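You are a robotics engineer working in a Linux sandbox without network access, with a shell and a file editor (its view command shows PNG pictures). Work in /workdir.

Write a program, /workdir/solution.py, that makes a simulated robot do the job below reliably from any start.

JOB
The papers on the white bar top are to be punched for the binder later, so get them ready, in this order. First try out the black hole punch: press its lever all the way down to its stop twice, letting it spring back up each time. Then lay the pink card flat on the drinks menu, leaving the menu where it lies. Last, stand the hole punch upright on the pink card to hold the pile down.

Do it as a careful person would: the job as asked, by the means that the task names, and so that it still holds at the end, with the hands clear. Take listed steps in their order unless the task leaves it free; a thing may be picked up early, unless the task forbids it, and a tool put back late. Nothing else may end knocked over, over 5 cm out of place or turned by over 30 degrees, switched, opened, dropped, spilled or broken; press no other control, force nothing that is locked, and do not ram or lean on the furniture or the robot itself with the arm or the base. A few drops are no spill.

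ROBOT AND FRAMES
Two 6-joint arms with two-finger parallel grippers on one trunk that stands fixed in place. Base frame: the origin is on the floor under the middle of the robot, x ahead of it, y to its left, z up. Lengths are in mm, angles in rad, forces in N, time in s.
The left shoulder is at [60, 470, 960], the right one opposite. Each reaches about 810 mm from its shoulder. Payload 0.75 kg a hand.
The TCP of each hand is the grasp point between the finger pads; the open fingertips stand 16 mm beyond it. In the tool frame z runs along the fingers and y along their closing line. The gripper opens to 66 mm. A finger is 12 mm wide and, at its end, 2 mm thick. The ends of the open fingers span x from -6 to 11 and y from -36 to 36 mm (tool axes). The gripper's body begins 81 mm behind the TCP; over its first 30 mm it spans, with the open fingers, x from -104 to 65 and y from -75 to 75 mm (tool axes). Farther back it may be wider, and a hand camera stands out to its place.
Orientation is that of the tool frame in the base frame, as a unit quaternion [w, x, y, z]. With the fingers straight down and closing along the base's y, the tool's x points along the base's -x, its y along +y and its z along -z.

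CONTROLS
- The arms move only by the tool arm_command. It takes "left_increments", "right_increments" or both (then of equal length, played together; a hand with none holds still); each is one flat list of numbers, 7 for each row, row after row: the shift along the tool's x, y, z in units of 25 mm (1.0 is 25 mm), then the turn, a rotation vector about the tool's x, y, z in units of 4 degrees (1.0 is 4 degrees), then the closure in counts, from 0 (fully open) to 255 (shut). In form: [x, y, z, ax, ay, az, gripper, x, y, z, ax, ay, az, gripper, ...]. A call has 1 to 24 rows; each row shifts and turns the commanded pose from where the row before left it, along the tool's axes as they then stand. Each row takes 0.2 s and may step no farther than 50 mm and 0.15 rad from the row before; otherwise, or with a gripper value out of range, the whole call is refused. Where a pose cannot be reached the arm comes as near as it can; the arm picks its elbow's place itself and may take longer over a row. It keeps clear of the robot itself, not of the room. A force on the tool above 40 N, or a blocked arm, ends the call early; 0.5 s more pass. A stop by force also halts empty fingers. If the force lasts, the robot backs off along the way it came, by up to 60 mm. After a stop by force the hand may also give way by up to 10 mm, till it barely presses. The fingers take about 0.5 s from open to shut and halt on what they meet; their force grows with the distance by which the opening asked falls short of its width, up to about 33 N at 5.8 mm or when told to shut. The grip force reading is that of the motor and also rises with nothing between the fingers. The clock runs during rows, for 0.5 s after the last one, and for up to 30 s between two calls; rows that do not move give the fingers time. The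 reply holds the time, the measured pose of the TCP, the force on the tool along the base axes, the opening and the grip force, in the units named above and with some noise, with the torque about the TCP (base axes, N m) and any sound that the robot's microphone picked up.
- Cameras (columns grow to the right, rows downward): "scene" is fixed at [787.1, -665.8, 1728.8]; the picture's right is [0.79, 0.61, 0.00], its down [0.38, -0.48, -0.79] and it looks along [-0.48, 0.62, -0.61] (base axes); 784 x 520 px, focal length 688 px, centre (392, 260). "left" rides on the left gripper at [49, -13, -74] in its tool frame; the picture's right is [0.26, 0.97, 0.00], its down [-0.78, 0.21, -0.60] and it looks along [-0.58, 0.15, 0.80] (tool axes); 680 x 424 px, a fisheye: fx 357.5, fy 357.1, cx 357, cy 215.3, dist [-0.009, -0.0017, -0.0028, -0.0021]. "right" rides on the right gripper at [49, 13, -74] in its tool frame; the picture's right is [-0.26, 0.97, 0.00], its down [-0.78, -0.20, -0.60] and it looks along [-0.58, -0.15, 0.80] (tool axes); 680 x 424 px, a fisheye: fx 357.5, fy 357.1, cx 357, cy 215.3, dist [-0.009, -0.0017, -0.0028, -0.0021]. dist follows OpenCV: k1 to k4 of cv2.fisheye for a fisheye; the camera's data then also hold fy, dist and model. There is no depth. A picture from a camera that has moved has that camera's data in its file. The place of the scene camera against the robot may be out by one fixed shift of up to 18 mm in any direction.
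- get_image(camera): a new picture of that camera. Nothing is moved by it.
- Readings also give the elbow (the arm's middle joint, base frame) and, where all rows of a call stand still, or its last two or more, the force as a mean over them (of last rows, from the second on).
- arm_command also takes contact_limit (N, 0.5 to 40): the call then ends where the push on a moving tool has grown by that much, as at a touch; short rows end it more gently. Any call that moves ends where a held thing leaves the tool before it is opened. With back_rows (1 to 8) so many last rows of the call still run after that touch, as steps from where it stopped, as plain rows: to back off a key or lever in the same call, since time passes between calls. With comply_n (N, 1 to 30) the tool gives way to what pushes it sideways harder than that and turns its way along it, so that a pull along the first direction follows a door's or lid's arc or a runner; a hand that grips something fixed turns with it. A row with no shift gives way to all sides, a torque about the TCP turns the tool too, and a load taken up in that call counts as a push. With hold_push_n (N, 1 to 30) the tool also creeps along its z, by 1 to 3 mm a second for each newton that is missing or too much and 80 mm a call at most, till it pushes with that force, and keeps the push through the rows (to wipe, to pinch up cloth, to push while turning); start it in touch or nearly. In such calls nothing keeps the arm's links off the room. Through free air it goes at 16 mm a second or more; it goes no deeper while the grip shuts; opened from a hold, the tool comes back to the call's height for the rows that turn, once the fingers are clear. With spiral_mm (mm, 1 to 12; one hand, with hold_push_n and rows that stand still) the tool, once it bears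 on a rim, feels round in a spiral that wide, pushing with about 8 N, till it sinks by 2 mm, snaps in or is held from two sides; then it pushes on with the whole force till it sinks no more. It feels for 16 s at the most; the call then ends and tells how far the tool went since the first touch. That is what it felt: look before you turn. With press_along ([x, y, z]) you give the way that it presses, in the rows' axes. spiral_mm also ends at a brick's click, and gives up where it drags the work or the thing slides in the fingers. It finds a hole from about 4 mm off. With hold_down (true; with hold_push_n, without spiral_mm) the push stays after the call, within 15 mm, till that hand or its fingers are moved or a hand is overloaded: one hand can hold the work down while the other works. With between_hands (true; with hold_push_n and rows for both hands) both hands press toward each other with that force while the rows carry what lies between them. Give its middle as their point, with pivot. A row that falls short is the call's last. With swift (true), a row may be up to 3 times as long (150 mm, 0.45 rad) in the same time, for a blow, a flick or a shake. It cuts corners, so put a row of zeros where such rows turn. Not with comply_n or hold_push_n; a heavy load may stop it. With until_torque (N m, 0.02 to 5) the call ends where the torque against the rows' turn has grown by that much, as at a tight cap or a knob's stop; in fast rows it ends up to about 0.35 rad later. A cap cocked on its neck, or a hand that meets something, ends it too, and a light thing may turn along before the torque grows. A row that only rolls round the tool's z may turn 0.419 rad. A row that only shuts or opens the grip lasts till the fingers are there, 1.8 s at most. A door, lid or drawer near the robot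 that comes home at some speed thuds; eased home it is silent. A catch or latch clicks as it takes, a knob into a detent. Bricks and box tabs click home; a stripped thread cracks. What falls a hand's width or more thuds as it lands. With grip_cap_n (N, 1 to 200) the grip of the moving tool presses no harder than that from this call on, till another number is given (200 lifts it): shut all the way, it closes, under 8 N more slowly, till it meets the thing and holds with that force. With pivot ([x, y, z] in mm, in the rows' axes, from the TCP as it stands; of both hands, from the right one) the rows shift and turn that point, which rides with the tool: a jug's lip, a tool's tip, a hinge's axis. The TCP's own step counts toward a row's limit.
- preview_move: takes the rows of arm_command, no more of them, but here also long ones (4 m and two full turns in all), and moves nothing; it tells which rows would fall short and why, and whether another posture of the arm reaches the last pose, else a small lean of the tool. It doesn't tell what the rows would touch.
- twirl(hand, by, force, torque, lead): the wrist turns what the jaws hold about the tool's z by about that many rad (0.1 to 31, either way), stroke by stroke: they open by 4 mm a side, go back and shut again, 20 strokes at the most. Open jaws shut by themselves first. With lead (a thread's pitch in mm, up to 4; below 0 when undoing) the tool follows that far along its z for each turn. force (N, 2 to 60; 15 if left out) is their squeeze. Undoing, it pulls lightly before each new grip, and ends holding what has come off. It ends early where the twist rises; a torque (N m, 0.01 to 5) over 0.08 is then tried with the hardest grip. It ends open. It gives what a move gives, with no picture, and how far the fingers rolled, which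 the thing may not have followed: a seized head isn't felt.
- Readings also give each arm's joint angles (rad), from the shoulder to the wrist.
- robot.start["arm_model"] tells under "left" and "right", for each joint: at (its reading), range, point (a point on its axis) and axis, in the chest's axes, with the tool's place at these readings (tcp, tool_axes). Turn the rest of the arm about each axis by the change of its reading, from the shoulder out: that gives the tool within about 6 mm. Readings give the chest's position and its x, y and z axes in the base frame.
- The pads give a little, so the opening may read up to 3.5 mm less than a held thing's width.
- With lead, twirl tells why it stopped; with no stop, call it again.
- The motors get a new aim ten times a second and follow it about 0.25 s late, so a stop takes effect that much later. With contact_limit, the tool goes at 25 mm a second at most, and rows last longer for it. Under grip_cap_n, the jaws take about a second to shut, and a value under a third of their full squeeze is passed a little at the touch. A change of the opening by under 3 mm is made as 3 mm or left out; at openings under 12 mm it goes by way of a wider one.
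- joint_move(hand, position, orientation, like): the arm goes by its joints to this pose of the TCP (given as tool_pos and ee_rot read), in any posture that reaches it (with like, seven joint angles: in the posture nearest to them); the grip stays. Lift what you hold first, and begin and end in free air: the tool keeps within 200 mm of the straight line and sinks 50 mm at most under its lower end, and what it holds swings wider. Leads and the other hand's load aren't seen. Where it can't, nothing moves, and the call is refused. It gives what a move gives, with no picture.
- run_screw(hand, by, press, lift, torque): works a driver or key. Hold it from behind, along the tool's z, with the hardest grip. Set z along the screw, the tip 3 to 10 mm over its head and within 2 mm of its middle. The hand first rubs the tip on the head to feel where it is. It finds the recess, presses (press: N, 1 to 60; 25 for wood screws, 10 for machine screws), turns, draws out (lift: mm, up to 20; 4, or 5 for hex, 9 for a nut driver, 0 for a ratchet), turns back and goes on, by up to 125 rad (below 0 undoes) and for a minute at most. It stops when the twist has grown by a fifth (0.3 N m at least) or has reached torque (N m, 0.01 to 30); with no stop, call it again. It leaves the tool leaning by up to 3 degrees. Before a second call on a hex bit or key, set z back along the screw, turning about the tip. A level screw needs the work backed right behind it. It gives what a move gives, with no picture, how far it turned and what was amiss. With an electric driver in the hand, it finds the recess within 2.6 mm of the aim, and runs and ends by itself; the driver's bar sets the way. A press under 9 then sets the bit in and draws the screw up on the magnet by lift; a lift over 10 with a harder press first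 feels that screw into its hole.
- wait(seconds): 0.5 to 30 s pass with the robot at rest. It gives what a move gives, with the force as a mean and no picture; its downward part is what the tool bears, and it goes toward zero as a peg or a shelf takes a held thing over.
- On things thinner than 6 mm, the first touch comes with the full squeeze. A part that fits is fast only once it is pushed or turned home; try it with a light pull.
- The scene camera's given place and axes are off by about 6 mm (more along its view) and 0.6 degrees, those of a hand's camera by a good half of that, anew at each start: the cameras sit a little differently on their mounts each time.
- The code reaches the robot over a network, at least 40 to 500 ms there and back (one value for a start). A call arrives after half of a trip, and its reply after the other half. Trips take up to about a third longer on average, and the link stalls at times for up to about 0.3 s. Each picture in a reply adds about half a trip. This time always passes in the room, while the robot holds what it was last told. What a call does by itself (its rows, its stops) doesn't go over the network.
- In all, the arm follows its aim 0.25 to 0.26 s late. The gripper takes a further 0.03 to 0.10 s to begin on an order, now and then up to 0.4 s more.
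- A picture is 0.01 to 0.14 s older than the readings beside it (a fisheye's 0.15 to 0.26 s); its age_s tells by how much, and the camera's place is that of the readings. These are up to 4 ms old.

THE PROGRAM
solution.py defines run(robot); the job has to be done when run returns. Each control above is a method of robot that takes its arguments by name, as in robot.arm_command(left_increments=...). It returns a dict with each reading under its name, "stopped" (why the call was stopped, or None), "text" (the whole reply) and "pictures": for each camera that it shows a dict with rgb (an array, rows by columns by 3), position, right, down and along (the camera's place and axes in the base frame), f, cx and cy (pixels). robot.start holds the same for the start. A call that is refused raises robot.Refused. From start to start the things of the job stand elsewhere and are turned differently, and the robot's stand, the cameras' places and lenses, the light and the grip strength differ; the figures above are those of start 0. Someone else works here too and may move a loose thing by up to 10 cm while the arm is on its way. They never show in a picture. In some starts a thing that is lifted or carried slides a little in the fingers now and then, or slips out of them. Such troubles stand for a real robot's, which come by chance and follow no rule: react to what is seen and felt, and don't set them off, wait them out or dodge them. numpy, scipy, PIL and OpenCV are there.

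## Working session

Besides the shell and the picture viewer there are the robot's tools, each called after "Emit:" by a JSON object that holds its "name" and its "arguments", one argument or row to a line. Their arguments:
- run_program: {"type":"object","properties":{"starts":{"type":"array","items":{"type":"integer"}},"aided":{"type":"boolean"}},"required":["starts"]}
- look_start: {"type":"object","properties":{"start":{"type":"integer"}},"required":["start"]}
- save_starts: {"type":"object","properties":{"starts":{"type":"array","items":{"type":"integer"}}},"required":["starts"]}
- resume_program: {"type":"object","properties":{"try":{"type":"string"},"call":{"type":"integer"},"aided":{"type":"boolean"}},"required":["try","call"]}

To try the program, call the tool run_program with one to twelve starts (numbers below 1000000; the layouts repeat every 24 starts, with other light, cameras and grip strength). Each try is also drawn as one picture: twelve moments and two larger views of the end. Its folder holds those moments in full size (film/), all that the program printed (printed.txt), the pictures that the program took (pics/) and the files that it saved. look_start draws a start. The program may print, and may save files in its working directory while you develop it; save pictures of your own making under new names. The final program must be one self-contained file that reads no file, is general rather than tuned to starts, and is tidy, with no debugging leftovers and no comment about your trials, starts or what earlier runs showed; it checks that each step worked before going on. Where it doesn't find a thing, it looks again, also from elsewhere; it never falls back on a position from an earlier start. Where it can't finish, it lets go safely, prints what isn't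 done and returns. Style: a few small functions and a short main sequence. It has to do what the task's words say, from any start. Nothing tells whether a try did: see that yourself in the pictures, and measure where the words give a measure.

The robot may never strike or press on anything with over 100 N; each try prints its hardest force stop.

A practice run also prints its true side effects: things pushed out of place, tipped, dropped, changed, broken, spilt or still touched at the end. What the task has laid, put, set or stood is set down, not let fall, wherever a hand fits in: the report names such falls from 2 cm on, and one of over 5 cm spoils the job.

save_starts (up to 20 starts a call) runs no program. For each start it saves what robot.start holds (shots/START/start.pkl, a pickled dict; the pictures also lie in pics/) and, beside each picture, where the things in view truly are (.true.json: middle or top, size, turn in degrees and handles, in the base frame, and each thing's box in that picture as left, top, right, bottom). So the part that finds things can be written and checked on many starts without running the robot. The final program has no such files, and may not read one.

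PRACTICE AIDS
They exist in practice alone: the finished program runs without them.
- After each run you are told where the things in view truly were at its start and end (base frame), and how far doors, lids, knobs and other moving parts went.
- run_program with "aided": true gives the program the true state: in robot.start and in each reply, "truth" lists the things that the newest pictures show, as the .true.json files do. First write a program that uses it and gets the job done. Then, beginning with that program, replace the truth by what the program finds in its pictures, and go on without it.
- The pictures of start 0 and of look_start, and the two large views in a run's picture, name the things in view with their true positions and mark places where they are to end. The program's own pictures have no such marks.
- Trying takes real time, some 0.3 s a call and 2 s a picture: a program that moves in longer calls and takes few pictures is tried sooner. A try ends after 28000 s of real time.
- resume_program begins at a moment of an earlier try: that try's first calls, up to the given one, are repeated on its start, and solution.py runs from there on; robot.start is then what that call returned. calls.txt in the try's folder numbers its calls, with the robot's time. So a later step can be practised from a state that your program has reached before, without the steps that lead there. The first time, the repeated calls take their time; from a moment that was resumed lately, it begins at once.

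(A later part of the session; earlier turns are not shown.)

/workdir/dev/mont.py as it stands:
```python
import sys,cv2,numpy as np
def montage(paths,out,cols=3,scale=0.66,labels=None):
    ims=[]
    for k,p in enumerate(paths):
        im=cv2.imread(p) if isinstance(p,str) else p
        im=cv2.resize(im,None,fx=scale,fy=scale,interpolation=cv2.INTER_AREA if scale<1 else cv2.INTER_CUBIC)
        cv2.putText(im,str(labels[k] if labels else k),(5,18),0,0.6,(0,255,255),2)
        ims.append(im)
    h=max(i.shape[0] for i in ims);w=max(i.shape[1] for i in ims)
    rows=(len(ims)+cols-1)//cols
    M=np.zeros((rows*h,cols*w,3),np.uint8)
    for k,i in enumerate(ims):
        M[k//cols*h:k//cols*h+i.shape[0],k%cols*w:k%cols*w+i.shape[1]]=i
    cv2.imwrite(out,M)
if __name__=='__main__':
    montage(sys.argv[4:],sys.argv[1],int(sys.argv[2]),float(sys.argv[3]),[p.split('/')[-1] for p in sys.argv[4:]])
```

```bash
cd /workdir/dev; cat src/50_*.py src/60_*.py
```

```text
# ------------------------------------------------------------------------------------------ motion

class Trouble(Exception):
    """A step cannot be done as planned."""


def aimed(azimuth, dip, roll):
    """The tool turned so that it points along the azimuth and down by dip. At roll 0 the fingers close level."""
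    return turn("z", azimuth) @ turn("y", np.pi / 2 + dip) @ turn("z", roll)


def tip_at(point, attitude):
    """The tool's pose with the shut fingertips at a point."""
    return shift(*point) @ attitude @ shift(*-TIP)


def raised(pose, height):
    return shift(z=height) @ pose


def along(poses, step=10, turn_step=4 * DEG):
    """Poses in small steps on the straight lines through the given ones."""
    chain = [poses[0]]
    for a, b in zip(poses, poses[1:]):
        twist = unnudge(inverse(a) @ b)
        count = int(max(np.linalg.norm(twist[:3]) / step, np.linalg.norm(twist[3:]) / turn_step)) + 1
        chain += [a @ nudge(twist * (i + 1) / count) for i in range(count)]
    return chain


def surface_points(parts, count):
    return np.vstack([np.unique(np.linspace(part[:, None], part[None], count).reshape(-1, 3), axis=0)
                      for part in parts])


class Arm:
    """Moves one arm to true poses, making up for its offsets, its sag and its friction."""
    BENT = 57 * DEG  # with a straighter elbow the joints' friction reads as a force near the robot's limit
    HAND = surface_points(HAND_PARTS, 3)
    FINGERS = {opening: surface_points(finger_parts(opening), 4) for opening in (0, 66)}

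    def __init__(self, world, side):
        self.world, self.side, self.linkage = world, side, world.linkages[side]
        self.home = self.goal = self.aim = world.reading(side)  # the joints are told aim so that they read goal
        self.sag, self.lead = np.zeros(6), np.zeros(6)  # sag beyond the usual; the side from which friction is led
        self.opening = 66
        self.mount = inverse(self.linkage.pose(self.home)) @ Picture(world.robot.start, side).given
        self.take_over()

    @property
    def pose(self):
        """Where the tool was last sent."""
        return self.linkage.pose(self.goal + self.world[self.side])

    @property
    def tip(self):
        """Where the shut fingertips are."""
        return apply(self.world.tool(self.side), TIP)

    @property
    def width(self):
        return self.world.readings[self.side + "_width"]

    def bearing(self, point):
        return np.arctan2(*(point[:2] - self.linkage.shoulder[:2])[::-1])

    def distance(self, point):
        return np.linalg.norm(point[:2] - self.linkage.shoulder[:2])

    def clearance(self, q, fingers=66, punch=PUNCH, bar=True):
        """The arm's least distance from the bar and these parts of the punch. fingers is their opening, or None."""
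        points = self.HAND if fingers is None else np.vstack([self.HAND, self.FINGERS[fingers]])
        links = np.vstack(self.linkage.links(q))
        radii = np.r_[np.zeros(len(points)), np.full(len(links), 35)]
        points = np.vstack([apply(self.linkage.pose(q), points), links])
        gaps = [np.column_stack([points[:, 2] - self.world.level, -self.world.inland(points)])] * bar
        if "punch" in self.world.found:
            local = apply(inverse(self.world.frame("punch")), points)
            gaps += [np.maximum(part.min(0) - local, local - part.max(0)) for part in punch]
        return min((np.linalg.norm(np.maximum(beyond, 0), axis=1) + np.minimum(beyond.max(1), 0) - radii).min()
                   for beyond in gaps)

    def solve(self, poses, leap=np.inf):
        """The joint angles for a chain of poses, or None if it is out of reach."""
        path = []
        for pose in poses:
            path.append(self.linkage.solve(pose))
            if path[-1] is None or len(path) > 1 and np.abs(path[-1] - path[-2]).max() > leap:
                return None

    def strain(self, poses):
        """A cost for stretching and for coming near the joints' limits in these poses; infinite if out of reach."""
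        path = self.solve(poses)
        if path is None:
            return np.inf
        room = np.minimum(path - self.linkage.low, self.linkage.high - path).min(0)
        return 4 * np.exp(-room / (10 * DEG)).sum() + excess(self.BENT, path[:, 2].min(), 7 * DEG) ** 2

    def passes(self, poses, margin, **checks):
        """Whether the straight lines through the poses are in reach and clear by the margin."""
        path = self.solve(along(poses, 20, 8 * DEG), 40 * DEG)
        return path is not None and all(self.clearance(q, **checks) >= margin for q in path[::-1])

    def command(self, goal):
        """What the joints must be told so that they come to rest at the goal."""
        reach = np.linalg.norm(self.linkage.frames(goal)[1][:2, 3] - self.linkage.shoulder[:2]) / 500
        weight = np.array([0, 1.35 * reach, 0.4, 0, 0, 0]) * DEG
        friction = np.array([0.15, 0.3 + 0.8 * reach, 0.45, 0.12, 0.2, 0.15]) * DEG
        return goal - weight - self.sag + friction * self.lead

    def take_over(self):
        """Makes the commanded pose known, as it is not at the start or after a stop."""
        for _ in range(3):
            self.goal, self.lead = self.world.reading(self.side), np.zeros(6)
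            self.aim = self.command(self.goal)
            pose = self.linkage.pose(self.aim)
            try:
                self.world.readings = self.world.robot.joint_move(
                    hand=self.side, position=pose[:3, 3].tolist(), like=np.insert(self.aim, 2, 0).tolist(),
                    orientation=np.roll(Rotation.from_matrix(pose[:3, :3]).as_quat(), 1).tolist())
            except self.world.robot.Refused:
                break
            if not self.world.readings["stopped"]:
                return
        self.goal = self.aim = self.world.reading(self.side)

    def follow(self, path, opening=None):
        """Goes through true joint angles, one row each where the limits allow. Returns why it stopped, if it did."""
        openings = np.linspace(self.opening, self.opening if opening is None else opening, len(path) + 1)[1:]
        rows = []
        for q, self.opening in zip(path, openings):
            goal = q - self.world[self.side]
            self.lead = np.clip(self.lead + (goal - self.goal) / (0.08 * DEG), -1, 1)
            aim = self.command(goal)
            step = unnudge(inverse(self.linkage.pose(self.aim)) @ self.linkage.pose(aim))
            count = int(max(np.linalg.norm(step[:3]) / 40, np.linalg.norm(step[3:]) / 0.12)) + 1
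            poses = [self.linkage.pose(part) for part in np.linspace(self.aim, aim, count + 1)]
            rows += [[*unnudge(inverse(a) @ b) / np.repeat([25, 4 * DEG], 3), 255 * (1 - self.opening / 66)]
                     for a, b in zip(poses, poses[1:])]
            self.goal, self.aim = goal, aim
        for start in range(0, len(rows), 24):
            increments = {self.side + "_increments": np.ravel(rows[start:start + 24]).tolist()}
            reply = self.world.readings = self.world.robot.arm_command(**increments)
            if reply["stopped"] or "out of reach" in reply["text"]:
                self.take_over()
                return reply["stopped"] or "out of reach"
        return None

    def settle(self, tolerance):
        """In free air: learns the sag, and corrects until the tool is within the tolerance of its goal."""
        for _ in range(4):
            if np.linalg.norm((self.pose - self.world.tool(self.side))[:3, 3]) < tolerance:
                return
            miss = self.goal - self.world.reading(self.side)
            self.sag = self.sag - 0.8 * np.clip(miss, -2 * DEG, 2 * DEG)
            self.lead = np.where(np.abs(miss) > 0.12 * DEG, np.sign(miss), self.lead)
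            self.follow([self.goal + self.world[self.side]])

    def line(self, *poses, step=10, opening=None):
        """Moves the tool straight through the poses. A stop of the stretched arm may be only its friction."""
        path, stopped = self.solve(along([self.pose, *poses], step)[1:], 40 * DEG), "out of reach"
        for _ in range(0 if path is None else 3):
            stopped = self.follow(path, opening)
            if not stopped or "force" not in stopped or self.goal[2] > self.BENT:
                break
            path = path[np.argmin(np.linalg.norm(path - self.goal - self.world[self.side], axis=1)):]
        if stopped:
            raise Trouble(f"the {self.side} arm was held up ({stopped})")

    def attempt(self, *poses, step=10):
        """Moves the tool straight through the poses, and tells whether it got there."""
        try:
            self.line(*poses, step=step)
        except Trouble:
            return False
        return True

    def grip(self, opening):
        """Opens or shuts the fingers where they are."""
        self.opening = opening
        self.follow([self.goal + self.world[self.side]] * 3)

    def route(self, q):
        """A way through free air to true joint angles, with the shoulder leaning back as far as is needed."""
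        here, routes = self.goal + self.world[self.side], []
        enough = min(45, self.clearance(here), self.clearance(q)) - 5
        for lean in np.arange(0, 57, 7) * DEG:
            corners = [here, here - [0, lean, 0, 0, 0, 0], q - [0, lean, 0, 0, 0, 0], q]
            path = [part for a, b in zip(corners, corners[1:]) if np.any(a != b)
                    for part in np.linspace(a, b, int(np.abs(b - a).max() / 0.1) + 2)[1:]] + [q]
            routes.append((min(self.clearance(part) for part in path), path))
            if routes[-1][0] >= enough:
                break
        room, path = max(routes, key=lambda route: route[0])
        if room < min(enough, 12):
            raise Trouble(f"the {self.side} arm has no clear way")
        return path

    def travel(self, q, opening=66):
        self.sag = np.zeros(6)
        for _ in range(3):
            stopped = self.follow(self.route(q), opening)
            if not stopped:
                return
        raise Trouble(f"the {self.side} arm was held up on its way ({stopped})")

    def arrive(self, pose, opening):
        """Travels to a pose, the last bit straight from above where it is near something."""
        stage = raised(pose, 60)
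        if not self.passes([pose], 40) and self.passes([stage, pose], 10):
            self.travel(self.linkage.solve(stage), opening)
            self.line(pose)
        else:
            self.travel(self.linkage.solve(pose), opening)
        self.settle(2)

    def park(self):
        rest = self.home - [0, 8 * DEG, 0, 0, 0, 0]
        if np.abs(self.goal - rest).max() > 10 * DEG:
            self.travel(rest + self.world[self.side])

    def look(self, point, roll=None):
        """Points the hand camera at a spot on the bar, as steeply as the reach allows, and takes a picture."""
        target = np.r_[point[:2], self.world.level]
        sight = unit(self.mount[:3, 2] - 0.2 * self.mount[:3, 1])
        here, options = self.goal + self.world[self.side], []
        rolls = np.arange(-150, 151, 30) * DEG if roll is None else roll + np.array([-20, 0, 20]) * DEG
        for swing, dip, spin, distance in product(np.arange(-45, 46, 15) * DEG, np.arange(20, 91, 10) * DEG, rolls,
                                                  (230, 270, 320, 380, 450)):
            pose = aimed(self.bearing(target) + swing, dip, spin)
            ray = pose[:3, :3] @ sight
            pose[:3, 3] = target - distance * ray - pose[:3, :3] @ self.mount[:3, 3]
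            q = self.linkage.solve(pose) if ray[2] < -0.45 else None
            if q is not None and q[2] > self.BENT:
                options.append((np.arccos(-ray[2]) / DEG + distance / 5 + np.abs(q - here).max() / DEG / 8, q))
        for _, q in sorted(options, key=lambda option: option[0]):
            if self.clearance(q) > 50:
                self.travel(q)
                return self.world.see(self.side)
        return set()


# ------------------------------------------------------------------------------------------- plans
# A planner yields plans, the best first: an arm and the poses that its tool goes through.
# In plans for an empty hand the first two poses touch nothing.

def ranked(options):
    """The plans that are in reach among options (cost, arm, poses), the cheapest first."""
    rated = [(cost + arm.strain(poses), arm, poses) for cost, arm, poses in options]
    return (option[1:] for option in sorted(rated, key=lambda option: option[0]) if option[0] < np.inf)


def first(plans, purpose):
    plan = next(plans, None)
    if plan is None:
        raise Trouble(f"no way to {purpose}")
    return plan


def fingertip_attitudes(arm, point, dips=(65, 55, 45, 38, 32, 26), rolls=(0, -40, 40, -90, 90)):
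    """Ways to hold the hand for work with the shut fingertips, each with a cost."""
    for swing, dip, roll in product((0, -25, 25), dips, rolls):
        cost = abs(swing) / 25 + (65 - dip) / 8 + abs(roll) / 40
        yield cost, aimed(arm.bearing(point) + swing * DEG, dip * DEG, roll * DEG)


def plan_press(world, arms):
    """Poses: above the lever, just over it, with the lever at its stop, and as far beyond that as may be asked."""
    hinge = world.frame("punch") @ shift(*HINGE)
    up, down = apply(hinge, HANDLE - HINGE), apply(hinge @ turn("x", STROKE), HANDLE - HINGE)
    points = [up + [0, 0, 8], down, down - [0, 0, 80]]
    options = [(cost, arm, [tip_at(point, attitude) for point in [up + [0, 0, 35] - 35 * attitude[:3, 2], *points]])
               for arm in arms for cost, attitude in fingertip_attitudes(arm, up)]
    return ((arm, poses) for arm, poses in ranked(options)
            if arm.passes(poses[:1], 25) and arm.passes(poses[:3], 15, fingers=None))


def pinch_depth(world, place):
    """How far behind the bar's edge the card's middle is to lie, so that it juts out enough but does not fall."""
    return max(CARD_HOLD, world.inland(place[:2]) - world.inland(apply(placed(place), CARD)).min() - 40)


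def strokes(world, arms, ways, dips):
    """Poses for the shut fingertips on one of some ways (cost, points): above, just over, along, and off it."""
    options = []
    for arm, (extra, way) in product(arms, ways):
        for cost, attitude in fingertip_attitudes(arm, (way[0] + way[-1]) / 2, dips, (0, -90, 90)):
            points = [way[0] + [0, 0, 50] - 25 * attitude[:3, 2], way[0] + [0, 0, 8], *way, way[-1] + [0, 0, 30]]
            options.append((cost + extra, arm, [tip_at(point, attitude) for point in points]))
    return ((arm, poses) for arm, poses in ranked(options)
            if world.inland(apply(poses[2], TIP)) > 10
            and arm.passes(poses[:1], 25) and arm.passes(poses, 15, fingers=None)
            and arm.passes([raised(pose, -12) for pose in poses[2:-1]], 8, fingers=0, bar=False))


def drags(world, arms, places):
    """Strokes that drag the card through places by its face. The fingertips grip it only when they are steep."""
    inward, ways = placed(world["bar"])[:3, 0], []
    for cost, spot in ((0, 8), (5, -27)):
        start, *rest = [np.r_[place[:2], world.level + CARD_THICK] + spot * inward for place in places]
        ways.append((cost, [start, *(point + inward * max(20 - world.inland(point), 0) for point in rest)]))
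    return strokes(world, arms, ways, (65, 58, 52))


def sweeps(world, arms, places):
    """Strokes that push the card by its rear edge towards the next place; only a short way, as it turns aside."""
    card, way = raised(placed(places[0]), world.level), (places[1] - places[0]) * [1, 1, 0]
    backward = -unit(way) @ card[:3, :3]
    axis = np.argmax(np.abs(backward))
    through = backward * CARD.max(0)[axis] / max(abs(backward[axis]), 0.7)
    rear = apply(card, np.where(np.arange(3) == axis, through, np.clip(through, -22, 22)))
    points = [rear + unit(way) * length for length in (-14, min(np.linalg.norm(way), 70) - 3)]
    off_menu = outside(MENU, world["menu"], np.linspace(*points, 9)).min() > 8
    return strokes(world, arms, [(0, points)] if off_menu else [], (65, 55, 45, 38, 32))


def slides(world, arms, places):
    for method in (sweeps, drags) if world.slippery else (drags, sweeps):
        yield from method(world, arms, places)


def plan_slide(world, arms):
    """Strokes that bring the card to the bar's edge. A long way ends a little short, to be safe."""
    card, inward = world["card"], placed(world["bar"])[:3, 0]
    depth = pinch_depth(world, card)
    short = 14 if world.inland(card[:2]) - depth > 40 else 0
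    for aside in sorted(range(-240, 241, 20), key=abs):
        corner = card + [0, aside, 0]
        end = corner - inward * (world.inland(corner[:2]) - depth)
        for way in [[card, end], [card, corner, end]][:2 if aside else 1]:
            places = np.vstack([np.linspace(a, b, 10) for a, b in zip(way, way[1:])])
            room = [min(gap(CARD, place, MENU, world["menu"]), gap(CARD, place, PUNCH[0], world["punch"]))
                    for place in places]
            if min(room) < min(room[0] - 2, 15) or gap(CARD, end, MENU, world["menu"]) < (20 if short else 5):
                continue
            if next(plan_pinch(world, arms, end), None) is None:
                break
            stops = [place + inward * max(depth + short - world.inland(place[:2]), 0) for place in way[1:]]
            yield from slides(world, arms, [card, *stops])


def plan_centre(world, arms):
    """Strokes that bring a card which lies partly on the menu to its middle, or else to the bar's edge."""
    for shunt in (-12, -35, 12, 35):
        yield from slides(world, arms, [world["card"], apply(placed(world["menu"]), [0, shunt, 0])])
    yield from plan_slide(world, arms)


def plan_pinch(world, arms, place=None):
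    """Poses for a card that juts out: before it, near it, at it, and lifted. Only where it can then be laid down."""
    edge = raised(world.frame("bar"), CARD_THICK / 2)
    card = world.frame("card") if place is None else raised(placed(place), world.level)
    middle, options = apply(inverse(edge), card[:3, 3]), []
    for azimuth, aside, roll in product(range(-50, 51, 10), range(-60, 61, 6), (-90, 90)):
        pose = edge @ tip_at([-6 - abs(azimuth) / 10, middle[1] + aside, 0], aimed(azimuth * DEG, 0, roll * DEG))
        pads = apply(inverse(card) @ pose, TIP + box((-4, 4), (0,), (0, -13)))
        askew = abs(apply(inverse(pose), card[:3, 3])[0] - TIP[0])
        if np.all(np.abs(pads[:, :2]) < CARD.max(0)[:2]) and askew < 25:
            lifted = raised(pitched(pose, inverse(pose) @ card), CARD_LIFT)
            poses, cost = [pose @ shift(z=-60), pose @ shift(z=-30), pose, lifted], askew / 5 + abs(azimuth) / 30
            options += [(cost + excess(arm.distance(world["menu"]), 690, 8), arm, poses) for arm in arms]
    for arm, poses in ranked(options):
        if (arm.passes(poses[:1], 20) and arm.passes(poses[:3], 12, fingers=None)
                and arm.passes(poses[2:], 8, fingers=None)
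                and next(plan_lay(world, arm, poses[3], inverse(poses[2]) @ card), None)):
            yield arm, poses


def pitched(pose, hold):
    """A level tool turned nose down about the far end of the card that it holds, until the hand clears the bar."""
    far = apply(hold, CARD)[:, 2].max()
    angle = np.arctan2(75, far + 81) + np.arcsin(18 / np.hypot(75, far + 81))
    return pose @ shift(z=far) @ turn("x", angle * np.sign(pose[2, 1])) @ shift(z=-far)


def plan_lay(world, arm, start, hold):
    """Poses for a held card: above the menu, touching it, let down on the lower fingertip, drawn back, and clear."""
    menu, options = raised(world.frame("menu"), MENU_THICK), []
    finger = box((TIP[0],), (0,), range(-30, 15))
    near = finger[np.all(np.abs(apply(inverse(hold), finger)[:, :2]) < CARD.max(0)[:2], 1), 2].min(initial=5)
    for yaw, shunt in product(range(0, 360, 15), (-12, -35, 12)):
        target = menu @ placed([0, shunt, yaw * DEG])
        beyond = outside(MENU, world["menu"], apply(target, CARD)).max()
        flat = target @ inverse(hold)
        azimuth, roll = np.arctan2(flat[1, 2], flat[0, 2]), np.sign(start[2, 1]) * np.pi / 2
        touch = pitched(flat, hold)
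        for dip in (55, 47, 40):
            attitude = aimed(azimuth, dip * DEG, roll)
            under = [np.r_[apply(flat, [TIP[0], 0, near + z])[:2], menu[2, 3] + height]
                     for z, height in ((7, 7), (-22, 11))]
            low, back = (tip_at(point + attitude[:3, 1] * np.sign(roll) * LAY_OPENING / 2, attitude) for point in under)
            cost = (55 - dip) / 6 + max(beyond + 8, 0) / 3 + abs(shunt + 12) / 12
            options.append((cost, arm, [raised(touch, CARD_LIFT), touch, low, back, raised(back, 60)]))
    return ((arm, poses) for arm, poses in ranked(options)
            if arm.passes(poses, 9, fingers=None) and arm.passes([start, poses[0]], 12, fingers=0))


def lever_grips():
    """Poses in the punch's frame for pinching the lever by its faces, each with a cost."""
    for swing, roll, extra in product(range(-60, 61, 15), (-90, 90), (3, 6, 9)):
        pose = shift(*LEVER_GRIP) @ turn("x", -LEVER_SLOPE) @ aimed((90 + swing) * DEG, extra * DEG, roll * DEG)
        yield (swing / 25) ** 2 + extra / 3, shift(x=0.45 * swing) @ pose @ shift(x=-TIP[0])


def plan_lift(world, arms, bend=0):
    """Poses for the punch: before its lever, near it, pinching it, and lifted.

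    Only where it can then be stood on the card, with the elbow bent by so much all the way.
    """
    frame = world.frame("punch")
    options = [(cost, arm, [*(frame @ grip @ shift(z=z) for z in (-65, -30, 0)), raised(frame @ grip, PUNCH_LIFT)])
               for cost, grip in lever_grips() for arm in arms]
    for arm, poses in ranked(options):
        if arm.solve(poses)[:, 2].min() > bend and arm.passes(poses, 9, fingers=None, punch=[]):
            stand = next(plan_stand(world, arm, poses[3], inverse(poses[2]) @ frame), None)
            if stand and arm.solve(stand[1])[:, 2].min() > bend:
                yield arm, poses


def stands(arm, start, hold, frame):
    """Poses for the held punch: above the middle of a frame, standing there, and drawn back."""
    options = []
    for yaw, shunt in product(range(0, 360, 10), (0, -12, 12)):
        pose = frame @ placed([shunt, 0, yaw * DEG]) @ inverse(hold)
        swing = np.linalg.norm(unnudge(inverse(start) @ pose)[3:]) / DEG
        cost = swing / 40 + abs(wrap(yaw, 90)) / 30 + abs(shunt) / 4
        options.append((cost, arm, [raised(pose, PUNCH_LIFT), pose, pose @ shift(z=-65)]))
    return ((arm, poses) for arm, poses in islice(ranked(options), 25)
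            if arm.passes([start, *poses], 9, fingers=None, punch=[]))


def plan_stand(world, arm, start, hold):
    return stands(arm, start, hold, raised(world.frame("card"), MENU_THICK + CARD_THICK))


def plan_aside(world, arm, start, hold):
    """Stands on the bare bar, beside the menu."""
    aside = world["menu"][1] + 230 * np.sign(arm.linkage.shoulder[1])
    return stands(arm, start, hold, world.frame("bar") @ shift(130, aside))


def pushed(place, contact, force, length):
    """The places that the punch goes through while a fingertip pushes it so far. Point and force are in its frame."""
    spin = (contact[0] * force[1] - contact[1] * force[0]) / FOOT_RADIUS ** 2
    speed = np.linalg.norm(force[:2] + spin * np.array([-contact[1], contact[0]]))
    places = [place]
    for _ in range(8):
        places.append(places[-1] + placed([0, 0, places[-1][2]])[:3, :3] @ [*force[:2], spin] * length / speed / 8)
    return places


def awkwardness(world, arms, place):
    """Roughly how many pushes it takes until a hand can bring the punch from a place to the card at ease."""
    def pushes(arm):
        wrists = place[:2] - 220 * np.column_stack([np.cos(azimuths), np.sin(azimuths)]) - arm.linkage.shoulder[:2]
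        bends = np.abs(wrap(azimuths - np.arctan2(wrists[:, 1], wrists[:, 0]))) / DEG
        costs = excess(np.abs(turns), 35, 30) + excess(np.linalg.norm(wrists, axis=1), 500, 30) + excess(bends, 75, 15)
        return costs.min() + excess(arm.distance(place), 600, 100) + excess(arm.distance(world["card"]), 735, 4)

    turns = np.arange(-180, 180, 2)
    azimuths = place[2] + (90 + turns) * DEG
    return min(pushes(arm) for arm in arms)


def plan_nudge(world, arms, least=-1):
    """Poses for a push at the punch's base that gains so much: above, beside it, along the push, back, and above."""
    place, options = world["punch"], []
    room = min(gap(PUNCH[0], place, MENU, world["menu"]) - 2, 15)
    inland = min(world.inland(place[:2]), 80)
    for face, end, slant, length in product(range(4), (-1, 0, 1), (0, 15 * DEG), (28, 45, 65, 90)):
        inward = turn("z", face * np.pi / 2)[:3, :3]
        half = np.abs(inward.T @ PUNCH[0].max(0))
        contact = inward @ [-half[0], end * (half[1] - 17), 8]
        places = pushed(place, contact, inward @ [np.cos(slant), end * np.sin(slant), 0], length)
        gain = awkwardness(world, arms, place) - awkwardness(world, arms, places[-1])
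        if gain < least or any(gap(PUNCH[0], p, MENU, world["menu"]) < room or world.inland(p[:2]) < inland
                               for p in places[1:]):
            continue
        points = [apply(raised(placed(p), world.level), contact - away * inward[:, 0])
                  for p, away in [(place, 18), *((p, 0) for p in places[::2]), (places[-1], 15)]]
        for arm in arms:
            for cost, attitude in fingertip_attitudes(arm, points[1]):
                poses = [tip_at(point, attitude) for point in points]
                options.append((cost / 3 - 6 * gain, arm, [poses[0] @ shift(z=-90), *poses, poses[-1] @ shift(z=-90)]))
    return ((arm, poses) for arm, poses in ranked(options)
            if arm.passes(poses[:1], 15) and arm.passes(poses, 12, fingers=None, punch=[])
            and arm.passes(poses[:2], 6, fingers=0, bar=False)
            and arm.passes(poses[2:3], 2, fingers=0, punch=PUNCH[1:]))
```

```bash
cd /workdir/dev; cat src/70_*.py; cat devhooks.py e6.py
```

```text
# ------------------------------------------------------------------------------------------- steps

def alone(arms, arm):
    """Parks every arm but this one."""
    for other in arms:
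        if other is not arm:
            other.park()
    return arm


def survey(world, arms):
    """Searches the bar, and has each hand look at the things from several sides, which calibrates it."""
    alone(arms, None)
    world.see("scene")
    for arm, own, way in zip(arms, ("punch", "card"), (1, -1)):
        for y in way * np.array([400, 200, 0]):
            if not set(LAYERS) <= world.found:
                arm.look([world["bar"][0] + 180, y], 0)
        for name, roll in (("menu", -130), (own, -50), (own, 40), ("menu", 120)):
            if name in world.found:
                arm.look(world[name], way * roll * DEG)
        arm.park()
    missing = {*LAYERS, "edge"} - world.found
    if missing:
        raise Trouble("cannot find the " + " or the ".join(sorted(missing)))


def find(world, arms, name):
    """Looks for a thing from above, then from other sides, and then anywhere on the bar."""
    nearest = sorted(arms, key=lambda arm: arm.distance(world[name]))
    for arm, roll in product(nearest, (None, -70 * DEG, 70 * DEG)):
        if name in alone(arms, arm).look(world[name], roll) or name in world.see("scene"):
            return
    world.found.remove(name)
    world.unsure.add(name)
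    world.expect(name, world[name])
    survey(world, arms)


def find_things(world, arms):
    if not {*LAYERS, "edge"} <= world.found:
        survey(world, arms)
    while world.unsure:
        if world.unsure == {"card"} and world.covered:
            lift_punch(world, arms, plan_lift, plan_aside)
        else:
            find(world, arms, max(world.unsure))


def apart(place, other):
    """How far the corners of a thing lie from those of the same thing at another place."""
    return np.hypot(*(place - other)[:2]) + 70 * abs(wrap(place[2] - other[2]))


def glance(world, arm):
    """The things that the scene camera and the hand's camera show from where the arm is."""
    return world.see(arm.side) | world.see("scene")


def approach(world, arms, name, planner, opening):
    """Takes a hand through the first two poses of a plan for a thing, and returns the arm and the plan's poses.

    It looks at each of the two, and plans anew if anything has been moved meanwhile; if that recurs, in other ways.
    """
    def unmoved():
        return all(apart(world[thing], place) < 10 for thing, place in places.items())

    def updated():
        return [placed(world[name]) @ inverse(placed(places[name])) @ pose for pose in poses]

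    def close_in():
        arm.line(updated()[1])
        arm.settle(2)

    confirmed = False
    for rank in (1, 1, 1, 2, 4, 6):
        places = {thing: world[thing] for thing in LAYERS}
        arm, poses = first(reversed(list(islice(planner(world, arms), rank))), f"get at the {name}")
        alone(arms, arm).arrive(poses[0], opening)
        if name not in glance(world, arm) and not confirmed:
            find(world, arms, name)
            confirmed = True
        elif unmoved():
            close_in()
            glance(world, arm)
            if unmoved():
                return arm, updated()
            arm.line(poses[0])
            glance(world, arm)
            if unmoved():  # the hand only hid too much from close by
                close_in()
                return arm, updated()
    raise Trouble(f"the {name} is not where it was seen")


def press_to_stop(world, arm, pose):
    """Presses down to a pose and beyond it. Tells whether the force rose while the fingertips stayed at its height."""
    arm.line(pose)
    heights = [np.inf] * 2
    for depth in range(4, 81, 4):
        heights.append(arm.tip[2] - apply(pose, TIP)[2])
        push, near = world.readings[arm.side + "_ft_force"][2], abs(heights[-1]) <= 9
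        if push > 30 or push > 26 and heights[-3] - heights[-1] < 1.5 or heights[-1] < -12:
            return near
        if not arm.attempt(raised(pose, -depth)):
            return near and push > 20
    return False


def press_lever(world, arms):
    """Presses the lever to its stop with the shut fingertips, and lets it spring back."""
    arm, (above, over, down, _) = approach(world, arms, "punch", plan_press, 0)
    world.touched("punch", world["punch"])
    at_stop = press_to_stop(world, arm, down)
    arm.line(over, above)
    if "punch" not in glance(world, arm):  # its outline fits only with the lever up
        find(world, arms, "punch")
    leverage = HINGE[1] - apply(inverse(world.frame("punch")) @ down, TIP)[1]
    if not at_stop or leverage < 42:
        raise Trouble("the lever was not felt at its stop")
    world.presses += 1


def slide_card(world, arms, planner):
    """Slides the card over the bar with the fingertips. If it does not follow, the other method is tried next."""
    arm, (_, _, *way, off) = approach(world, arms, "card", planner, 0)
    before, stroke = world["card"], (way[-1] - way[0])[:2, 3]
    world.touched("card", before + [*stroke, 0])
    for depth in (10, 15, 20):
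        arm.line(raised(way[0], -depth))
        if arm.tip[2] > apply(arm.pose, TIP)[2] + 6:
            break
    arm.line(*[raised(pose, -depth) for pose in way[1:]], off, step=8)
    find(world, arms, "card")
    if np.linalg.norm((world["card"] - before)[:2]) < 0.35 * np.linalg.norm(stroke):
        world.slippery = not world.slippery


def holds(arm, name):
    least, most = PINCHED[name]
    return least < arm.width < most


def take(world, arm, name, poses):
    """Pinches a thing by its faces and lifts it."""
    *_, at, lifted = poses
    arm.line(at)
    arm.settle(1.5)
    world.held[name] = arm.side, inverse(arm.pose) @ world.frame(name)
    arm.grip(0)
    if not holds(arm, name):
        raise Trouble(f"the fingers missed the {name}")
    arm.line(lifted, step=5)


def carry(world, arm, name, onto, planner):
    """Brings a held thing above another, even if that one is moved meanwhile. Returns the plan's poses."""
    for _ in range(5):
        place = world[onto]
        _, poses = first(planner(world, arm, arm.pose, world.held[name][1]), f"reach the {onto}")
        arrived = arm.attempt(raised(arm.pose, max(poses[0][2, 3] - arm.pose[2, 3], 0)), poses[0])
        if not holds(arm, name):
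            raise Trouble(f"the {name} has slipped out")
        arm.settle(3)
        world.see("scene")
        if arrived and apart(world[onto], place) < 10:
            return poses
    raise Trouble(f"cannot get above the {onto}")


def lay_card(world, arms):
    """Slides the card until it juts out over the bar's edge; once it does, takes it and lays it on the menu."""
    card = world["card"]
    if world.covered:
        return lift_punch(world, arms, plan_lift, plan_aside)
    if gap(CARD, card, MENU, world["menu"]) < -8:
        return slide_card(world, arms, plan_centre)
    if world.inland(card[:2]) > pinch_depth(world, card) + 6 or not next(plan_pinch(world, arms), None):
        return slide_card(world, arms, plan_slide)
    arm, poses = approach(world, arms, "card", plan_pinch, 36)
    take(world, arm, "card", poses)
    _, touch, low, back, clear = carry(world, arm, "card", "menu", plan_lay)
    arm.line(touch, step=5)
    world.released("card")
    arm.grip(24)
    arm.line(low, step=5, opening=LAY_OPENING)
    arm.line(back, clear, step=5)


def push_punch(world, arms, planner):
    """Pushes the punch at its base, to bring its lever round to a hand."""
    arm, (_, _, *push) = approach(world, arms, "punch", planner, 0)
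    world.touched("punch", world["punch"])
    arm.line(*push, step=6)


def lift_punch(world, arms, planner, destination=plan_stand):
    """Takes the punch by its lever and stands it elsewhere."""
    arm, poses = approach(world, arms, "punch", planner, 44)
    take(world, arm, "punch", poses)
    arm.settle(3)
    _, standing, back = carry(world, arm, "punch", "card", destination)
    put_down(world, arm, "punch", standing)
    arm.line(back)


def stand_punch(world, arms):
    """Lifts the punch if a hand can do so at ease, or else pushes it if that helps, or else does what it can."""
    for step, planner in ((lift_punch, partial(plan_lift, bend=45 * DEG)), (push_punch, partial(plan_nudge, least=0.3)),
                          (lift_punch, plan_lift), (push_punch, plan_nudge)):
        if next(planner(world, arms), None):
            return step(world, arms, planner)
    raise Trouble("no way to get at the punch")


def put_down(world, arm, name, pose):
    """Lowers a held thing until it bears on what is under it, and opens the fingers clear of it."""
    arm.attempt(raised(pose, -6), step=4)
    world.released(name)
    arm.grip(44)
    arm.sag = np.zeros(6)
    arm.line(pose)
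    arm.settle(2)


def let_go(world, arms):
    """After a trouble: sets down what a hand holds, parks the arms and has the things looked at again."""
    for arm in arms:
        for name, (side, hold) in list(world.held.items()):
            if side == arm.side and holds(arm, name):
                height = np.vstack([apply(arm.pose @ hold, part) for part in SHAPES[name]])[:, 2].min() - world.level
                put_down(world, arm, name, raised(arm.pose, min(3 - height, 0)))
            elif side == arm.side:
                world.released(name)
                arm.grip(min(arm.width + 14, 66))
                arm.attempt(arm.pose @ shift(z=-60))
        if arm.clearance(arm.goal + world[arm.side]) < 25:
            arm.attempt(arm.pose @ shift(z=-60)) or arm.attempt(raised(arm.pose, 60))
    alone(arms, None)
    pile = list(SHAPES)
    world.unsure |= {name for i, name in enumerate(pile)
                     if all(gap(SHAPES[name][0], world[name], SHAPES[top][0], world[top]) > 0 for top in pile[:i])}
    world.see("scene")


def remaining(world):
    """The steps that have not yet been seen or felt to be done, in their order."""
    overhang = outside(MENU, world["menu"], apply(world.frame("card"), CARD)).max()
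    laid = not {"card", "menu"} & world.unsure and overhang < 28
    offset = apply(inverse(world.frame("card")), world.frame("punch")[:3, 3])[:2]
    stood = laid and not world.unsure and np.all(np.abs(offset) < (26, 18))
    steps = [("find the things on the bar", find_things, not world.unsure and "edge" in world.found),
             ("press the punch's lever twice", press_lever, world.presses >= 2),
             ("lay the card on the menu", lay_card, laid),
             ("stand the punch on the card", stand_punch, stood)]
    return [(words, step) for words, step, done in steps if not done]


def succeeds(words, step, world, arms):
    try:
        step(world, arms)
    except Exception as trouble:  # a refused call or an unusable picture is treated like any other trouble
        print(f"Trying to {words}: {trouble}.")
        return False
    return True


def run(robot):
    world = World(robot)
    arms = [Arm(world, side) for side in SIDES]
    troubles = 0
    for _ in range(60):
        if not remaining(world) or troubles >= 7:
            break
        if not succeeds(*remaining(world)[0], world, arms):
            troubles += 1
            succeeds("let go", let_go, world, arms)
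    succeeds("park the arms", lambda *_: alone(arms, None), world, arms)
    print("Not done: " + "; ".join(words for words, _ in remaining(world)) + "." if remaining(world) else "All done.")

# ---- development hooks
import pickle,time as _time,traceback,sys as _sys
np.set_printoptions(suppress=True,linewidth=220,precision=1)
NAMES={'punch':'hole punch','card':'booking card','menu':'laminated drinks menu'}
class Spy:
    def __init__(s,r): s.r=r;s.start=r.start;s.Refused=r.Refused;s.log=[];s.truth={t['name']:t for t in r.start.get('truth',[])};s.n=0;s.t=r.start['time_s'];s.states=[]
    def __getattr__(s,n):
        def f(**k):
            out=getattr(s.r,n)(**k);s.n+=1;s.log.append((n,k,out));s.t=out.get('time_s',s.t)
            s.truth.update({t['name']:t for t in out.get('truth',[])})
            if out.get('stopped'): print('   !! stopped',s.n,out['stopped'],'|',out['text'][:200].replace('\n',' '))
            for key in out:
                if 'sound' in key and out[key]: print('   ~~ sound',s.n,out[key])
            return out
        return f
def report(w,tag):
    T=w.robot.truth;o=[]
    for n in NAMES:
        if NAMES[n] in T and n in w.found:
            t=T[NAMES[n]];e=w[n]-[*t['centre'][:2],t['yaw']*DEG];e[2]=wrap(e[2],np.pi if n=='card' else 2*np.pi)/DEG;o.append(f'{n} err {e}')
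        elif n in w.found: o.append(f'{n} {w[n]/[1,1,DEG]}')
    print(f'[{w.robot.n}] t={w.robot.t:.0f}',tag,*o,'bar',w['bar'][[0,2]]/[1,DEG],'lev',round(w.level,1))
def status(a,tag=''):
    w=a.world;r=w.readings;h=a.side
    print(f'[{w.robot.n}] t={r["time_s"]:.0f}',tag,h[0],'tip',a.tip-[0,0,w.level],'miss',a.tip-apply(a.pose,TIP),'dq',(w.reading(h)-a.goal)/DEG,'F',r[h+'_ft_force'],'w',r[h+'_width'],r[h+'_grasp_force'])
_see=World.see
def _see2(w,camera,*a,**k):
    w.robot.states.append((w.robot.n,camera,w.mean.copy(),w.cov.copy(),set(w.found),set(w.unsure),dict(w.held)))
    r=_see(w,camera,*a,**k);report(w,f'see {camera[0]} {"".join(x[0] for x in sorted(r))}');return r
World.see=_see2
def _traced(name):
    f=getattr(Arm,name)
    def g(a,*p,**k):
        try: return f(a,*p,**k)
        finally: status(a,'  '+name)
    setattr(Arm,name,g)
for _n in ('line','grip','travel'): _traced(_n)
import builtins as _b
_LOG=[]
def print(*a,**k):
    line=' '.join(str(x) for x in a);_LOG.append(line)
    if line.startswith(('Trying','Not done','All done','   !!','   ~~','Traceback')): _b.print(line[:230])
def wrap_run(body):
    def run(robot):
        spy=Spy(robot)
        try: body(spy)
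        except Exception: _b.print(traceback.format_exc())
        finally:
            pickle.dump((robot.start,spy.log,spy.states),open('log.pkl','wb'));open('trace.txt','w').write('\n'.join(_LOG)+'\n')
    return run
def _step(name):
    f=globals()[name]
    def g(w,*a,**k):
        print(f'== {name} t={w.robot.t:.0f} call {w.robot.n}')
        return f(w,*a,**k)
    globals()[name]=g
for _n in ('press_lever','slide_card','take','carry','push_punch','let_go','survey'): _step(_n)
run=wrap_run(run)
```

```bash
cd /workdir/dev; ls ../tries 2>/dev/null | tail -15; ls ..; cat rp.py ovl.py evalbar.py tr.sh ed.py; cat an31.py
```

```text
dev
pics
runs
shots
solution.py
start0
"""restore the world as it was before a logged see()"""
import pickle,types
from sol import *
import sol
np.set_printoptions(suppress=True,linewidth=200,precision=1)
NAMES={'punch':'hole punch','card':'booking card','menu':'laminated drinks menu'}
def load(run): return pickle.load(open(f'/workdir/runs/{run}/log.pkl','rb'))
def restore(data,call):
    s,log,states=data;st=[x for x in states if x[0]==call-1][0]
    w=World(types.SimpleNamespace(start=s,get_image=lambda camera: log[call-1][2],joint_move=lambda **k: s,Refused=KeyError))
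    w.mean,w.cov,w.found=st[2].copy(),st[3].copy(),set(st[4]);w.unsure=set()
    if len(st)>5: w.unsure,w.held=set(st[5]),dict(st[6])
    arms=[Arm(w,h) for h in SIDES]
    for n,k,r in log[:call-1]:
        if 'left_joint angles' in r and n!='get_image': w.readings=r
    for a in arms: a.goal=a.aim=w.reading(a.side)
    T={}
    for r in [s]+[x[2] for x in log[:call]]: T.update({t['name']:t for t in r.get('truth',[])})
    return w,arms,st[1],{n:np.array([*T[m]['centre'][:2],T[m]['yaw']*DEG]) for n,m in NAMES.items() if m in T}
"""overlays the fit after see(); second row is a feature"""
import sys,os
from rp import *
from mont import montage
run=sys.argv[1];d=load(run);ims=[];lab=[];feat=os.environ.get('F','pink')
_fit=World.fit
def fit(w,p,name,g,sp):
    f=_fit(w,p,name,g,sp)
    if name in os.environ.get('N','card menu').split(): print('    ',name,'share %.2f cover %.2f'%(f.share,f.cover),*(('moved',f.mean[SLOT[name+' moved']]/[1,1,DEG],'surprise %.0f'%surprise(name,f.mean,f.cov)) if name in LAYERS else ()))
    return f
World.fit=fit
for c in map(int,sys.argv[2:]):
    w,arms,cam,T=restore(d,c);pic=w.take(cam);print(c,cam);r=w.see(cam);print('  ->',sorted(r),w[cam]/DEG if cam in SIDES else '',w[cam+' camera']/([1]*3+[DEG]*3))
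    im=cv2.cvtColor(d[1][c-1][2]['pictures'][cam]['rgb'],cv2.COLOR_RGB2BGR).copy()
    for n in LAYERS:
        if n in w.found and n not in w.held:
            v=w.view(pic,n,w.mean);pts,_=outline(SHAPES[n],inverse(v)[:3,3],4)
            for p in pic.project(apply(v,pts)): cv2.circle(im,tuple(p.round().astype(int).tolist()),1,(0,255,0) if n in r else (0,0,255),-1)
    f=cv2.cvtColor(np.clip(abs(pic.features[feat])*230,0,255).astype(np.uint8),cv2.COLOR_GRAY2BGR);f[pic.clear==0]=(80,0,0)
    ims+=[im,f];lab+=[c,feat]
montage(ims,'/tmp/m.png',4,0.7,lab)
"""replays whole surveys, and then the bar's part of each later picture"""
import sys,glob,os
from rp import *
runs=[os.path.basename(d) for d in sorted(glob.glob('/workdir/runs/01[5-9]_*')+glob.glob('/workdir/runs/0[2-9]*')) if os.path.exists(d+'/log.pkl')]
seen=set();R=[]
for r in runs[::-1]:
    s=int(r.split('start')[1])
    if s not in seen and not r.startswith('020'): seen.add(s);R.append(r)
for run in R[int(sys.argv[1])::2]:
    d=load(run);s=int(run.split('start')[1]);edge=381.5 if s%24 in (18,21) else 331.5
    end=[int(l.split()[-1]) for l in open(f'/workdir/runs/{run}/trace.txt') if l.startswith('== press')][0]+6
    state=None;o=[]
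    for k,st in enumerate(d[2][:-1]):
        call=st[0]+1
        if call>end: break
        w,arms,cam,T=restore(d,call)
        if state: w.mean,w.cov,w.found,w.unsure=state
        r=w.see(cam);state=w.mean,w.cov,w.found,w.unsure
        e=lambda: (w['bar'][0]-np.tan(w['bar'][2])*w['card'][1])-edge-(w['card']-T['card'])[0]
        if k==0: o.append(f'first {e():.1f}')
        if 'edge' in r: o.append(cam[0])
    print(run[4:],*o,f'end {e():.1f} yaw {w["bar"][2]/DEG:.1f}','menu',(w['menu']-T['menu'])[:2],'lev %.1f'%w.level,sorted(x[0] for x in w.found)==list('bcelmpr'),flush=True)
#!/bin/bash
# usage: tr.sh run fromcall tocall
awk -v a=$2 -v b=$3 '{ if (match($0,/^\[[0-9]+\]/)) n=substr($0,2,RLENGTH-2)+0; if (n>=a && n<=b) print }' /workdir/runs/$1/trace.txt | sed -E 's/ +/ /g; s/\[ /[/g; s/bar \[[^]]*\] //; s/ err//g' | cut -c1-${4:-170}
def edit(p,*pairs):
    s=open(p).read()
    for a,b in pairs:
        assert s.count(a)==1,(p,a,s.count(a))
        s=s.replace(a,b)
    open(p,'w').write(s)
def between(p,a,b,new):
    s=open(p).read();i=s.index(a);j=s.index(b,i) if b else len(s);open(p,'w').write(s[:i]+new+s[j:])
import sys,glob,os
from rp import *
np.set_printoptions(precision=2)
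runs=[os.path.basename(d) for d in sorted(glob.glob('/workdir/runs/01[5-9]_*')+glob.glob('/workdir/runs/0[2-9]*')) if os.path.exists(d+'/log.pkl')]
R={'card':[],'punch':[],'empty':[]};LR=[];odd=[]
for run in runs:
    d=load(run);held={st[0]:st[6] for st in d[2]};S={s:[] for s in SIDES};H=[]
    tr=open(f'/workdir/runs/{run}/trace.txt').read().split('\n')
    takes=[int(l.split()[-1]) for l in tr if l.startswith('== take')];holding=False
    for i,(k,a,r) in enumerate(d[1]):
        if i in takes: holding='soon'
        if k!='arm_command': continue
        for s in SIDES:
            inc=a.get(s+'_increments')
            if not inc: continue
            if inc[-1]==255 and holding: holding=True;H.append((s,r[s+'_width'],r[s+'_grasp_force'],i+1))
            elif inc[-1]==255 and not r['stopped']: S[s].append(r[s+'_grasp_force'])
            elif holding is True: holding=False
    m={s:np.median(S[s]) for s in SIDES if S[s]}
    if len(m)==2: LR.append(m['left']/m['right'])
    for s in m: R['empty']+=[f/m[s] for f in S[s]]
    for s,wd,f,c in H:
        if s in m:
            R['punch' if wd>3.5 else 'card'].append(f/m[s])
            if f/m[s]<1.15: odd.append((run,c,wd,round(float(f/m[s]),2)))
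for k in R: print(k,len(R[k]),np.percentile(R[k],(0,.5,2,50,98,99.5,100)))
print('left/right',np.percentile(LR,(0,5,50,95,100)));print(odd)
```

```bash
cd /workdir/dev; export OMP_NUM_THREADS=1; ls ../runs | tail -15; python3 ovl.py 028_start63 14 16 18 20 22 75 2>&1 | cut -c1-200
```

```text
025_start116
026_start116
027_start116
028_start60
028_start61
028_start62
028_start63
028_start64
028_start65
028_start66
028_start67
028_start68
028_start69
028_start70
028_start71
Traceback (most recent call last):
  File "/workdir/dev/ovl.py", line 13, in <module>
    w,arms,cam,T=restore(d,c);pic=w.take(cam);print(c,cam);r=w.see(cam);print('  ->',sorted(r),w[cam]/DEG if cam in SIDES else '',w[cam+' camera']/([1]*3+[DEG]*3))
                 ~~~~~~~^^^^^
  File "/workdir/dev/rp.py", line 9, in restore
    s,log,states=data;st=[x for x in states if x[0]==call-1][0]
                         ~~~~~~~~~~~~~~~~~~~~~~~~~~~~~~~~~~~^^^
IndexError: list index out of range
```

```bash
cd /workdir/dev; ./tr.sh 028_start63 0 30 200
```

```text
== survey t=2 call 2
[3] t=2 see s cmp punch [0.7 -13.2 0.8] card [6.9 -12.2 0.6] menu [5.5 -13. -0.1] lev 1035.3
[5] t=10 travel l tip [406.4 26.8 124.9] miss [-0.5 0.6 1.2] dq [-0. 0.2 -0.6 0.1 0.8 -0.3] F [-11.2, 16.7, -10.6] w 66.0 0.0
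[6] t=10 see l elm punch [-0.9 4.9 0.5] card [2.7 7.4 0.3] menu [2.4 6.2 -0.3] lev 1034.9
[7] t=14 travel l tip [510.9 214.3 96.9] miss [-0.8 -0.3 -3.6] dq [0.1 -0. 0.6 -0. -0.2 0.1] F [16.5, -10.3, 7.3] w 66.0 0.1
[8] t=14 see l p punch [-1.4 3.6 0.4] card [2.2 6.1 0.3] menu [2. 4.9 -0.2] lev 1034.9
[9] t=19 travel l tip [491.6 237.1 85.7] miss [-0.2 -0.4 1.2] dq [-0.1 0.4 -1.1 0.4 0.9 -0.4] F [-15.6, 14.7, -13.7] w 66.0 0.1
[10] t=19 see l p punch [-1.8 2.8 0.5] card [1.9 5.2 0.3] menu [1.7 4. -0.2] lev 1035.0
[11] t=24 travel l tip [390. 71.1 111. ] miss [1.7 0.9 0.3] dq [-0.3 0.2 -0.3 0.1 0.2 -0.2] F [-8.6, 17.4, -11.0] w 66.0 0.0
[12] t=24 see l cm punch [-0.7 1.5 0.4] card [3.3 3.9 0.3] menu [2.7 2.5 -0.1] lev 1034.5
[14] t=32 travel l tip [270.4 468.9 139. ] miss [0.2 -0. 1. ] dq [0.1 0. -0.2 -0.1 0.1 -0.1] F [9.5, -1.2, 9.2] w 66.0 0.2
[15] t=37 travel r tip [416.4 -34.7 113.4] miss [0.5 0.3 -1.2] dq [0. 0.2 -0.2 -0.1 0.2 -0.3] F [-13.2, -13.7, -7.5] w 66.0 0.1
[16] t=37 see r mr punch [-2.9 0.2 0. ] card [-1.2 3.2 -0. ] menu [-0.5 2.2 -0.4] lev 1034.5
[17] t=41 travel r tip [463.7 -188.2 97.4] miss [0.6 -0.3 -2.4] dq [-0.3 0.3 -0.1 0.6 0.2 -0.2] F [15.7, 12.2, 6.8] w 66.0 0.1
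[18] t=41 see r c punch [-4.3 -1.2 -0.4] card [-6.8 3.3 -2.6] menu [-3.2 1.9 -0.7] lev 1034.2
[19] t=45 travel r tip [450.2 -206.1 94.8] miss [0.3 0.6 0.8] dq [-0. 0. -0.2 0.2 -0. -0.1] F [-12.7, -12.0, -11.4] w 66.0 0.1
[20] t=45 see r c punch [-4.8 -2.2 -0.5] card [-8.2 2.2 -2.7] menu [-4.1 1.2 -0.9] lev 1033.9
[21] t=50 travel r tip [398.8 -37.8 107.6] miss [-0.9 0.8 -3.4] dq [0.1 0.1 0.4 0.1 -0.2 0.2] F [2.0, 2.6, 6.8] w 66.0 0.1
[22] t=50 see r punch [-4.8 -2.2 -0.5] card [-8.2 2.2 -2.7] menu [-4.1 1.2 -0.9] lev 1033.9
[24] t=60 travel r tip [259.3 -465.8 141.3] miss [-0.7 0.2 -0.7] dq [0.2 -0.2 0.3 -0.1 -0.1 0.3] F [9.1, 1.8, 8.0] w 66.0 0.0
== press_lever t=60 call 24
[25] t=64 travel l tip [592.3 230.1 127.2] miss [-0.3 1.1 -2.5] dq [-0. -0. 0.3 -0.2 0.1 -0.1] F [-19.1, 9.5, -11.9] w 0.0 15.7
[27] t=66 see l p punch [-6. -1.8 -0.4] card [-8.9 2.7 -2.6] menu [-5.3 1.4 -0.7] lev 1034.3
[28] t=66 see s cmp punch [-6.1 -2.1 -0.4] card [-8.9 2.2 -2.2] menu [-5.6 1.3 -0.7] lev 1034.1
[29] t=68 line l tip [614. 219.1 79. ] miss [0.2 0.1 1.1] dq [-0.2 0.1 -0.4 0.7 0.4 -0.5] F [2.8, -2.8, 7.7] w 0.0 15.4
[30] t=68 see l p punch [-6.1 -2.6 -0.5] card [-8.9 1.6 -2.2] menu [-5.5 0.7 -0.8] lev 1034.1
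```

```bash
cd /workdir/dev; export OMP_NUM_THREADS=1; python3 ovl.py 028_start63 12 16 18 20 22 75 2>&1 | cut -c1-200
```

```text
12 left
     card share 0.85 cover 0.29 moved [-1.4  5.5  0.7] surprise 1
     menu share 1.00 cover 1.67 moved [0.9 0.4 0.6] surprise 1
  -> ['card', 'menu'] [-0.4 -0.   0.4  0.6 -0.6  6.2] [-0.7  1.8 -8.8 -0.1 -0.  -0.1]
16 right
     menu share 0.78 cover 0.98 moved [-14.4  16.2  -0.7] surprise 10
  -> ['menu', 'right'] [-1.7 -0.4 -0.3  3.1  1.9  1.6] [-0.3  0.4  0.8  0.1 -0.   0.1]
18 right
     card share 0.77 cover 0.88 moved [-7.5 -0.3 -3.2] surprise 18
  -> ['card'] [-1.1 -0.8  0.   2.1  1.5  2.1] [-0.3  0.4  0.8  0.1 -0.   0.1]
20 right
     card share 0.69 cover 0.90 moved [-2.1 -3.7 -0. ] surprise 5
  -> ['card'] [-1.  -1.1  0.5  1.9  1.1  2.2] [-0.   0.1  0.8 -0.1 -0.2  0.1]
22 right
     menu share 0.54 cover 1.56 moved [-12.8  -2.5   0.9] surprise 49
  -> [] [-1.  -1.1  0.5  1.9  1.1  2.2] [-0.   0.1  0.8 -0.1 -0.2  0.1]
75 right
     card share 0.28 cover 0.71 moved [ 9.5 15.4  3.4] surprise 57
     menu share 0.44 cover 0.83 moved [ 4.1 34.5  1.1] surprise 132
  -> [] [-1.  -1.6  1.2  1.8  1.1  1.7] [-0.1  0.2  0.8 -0.  -0.2  0.1]
```

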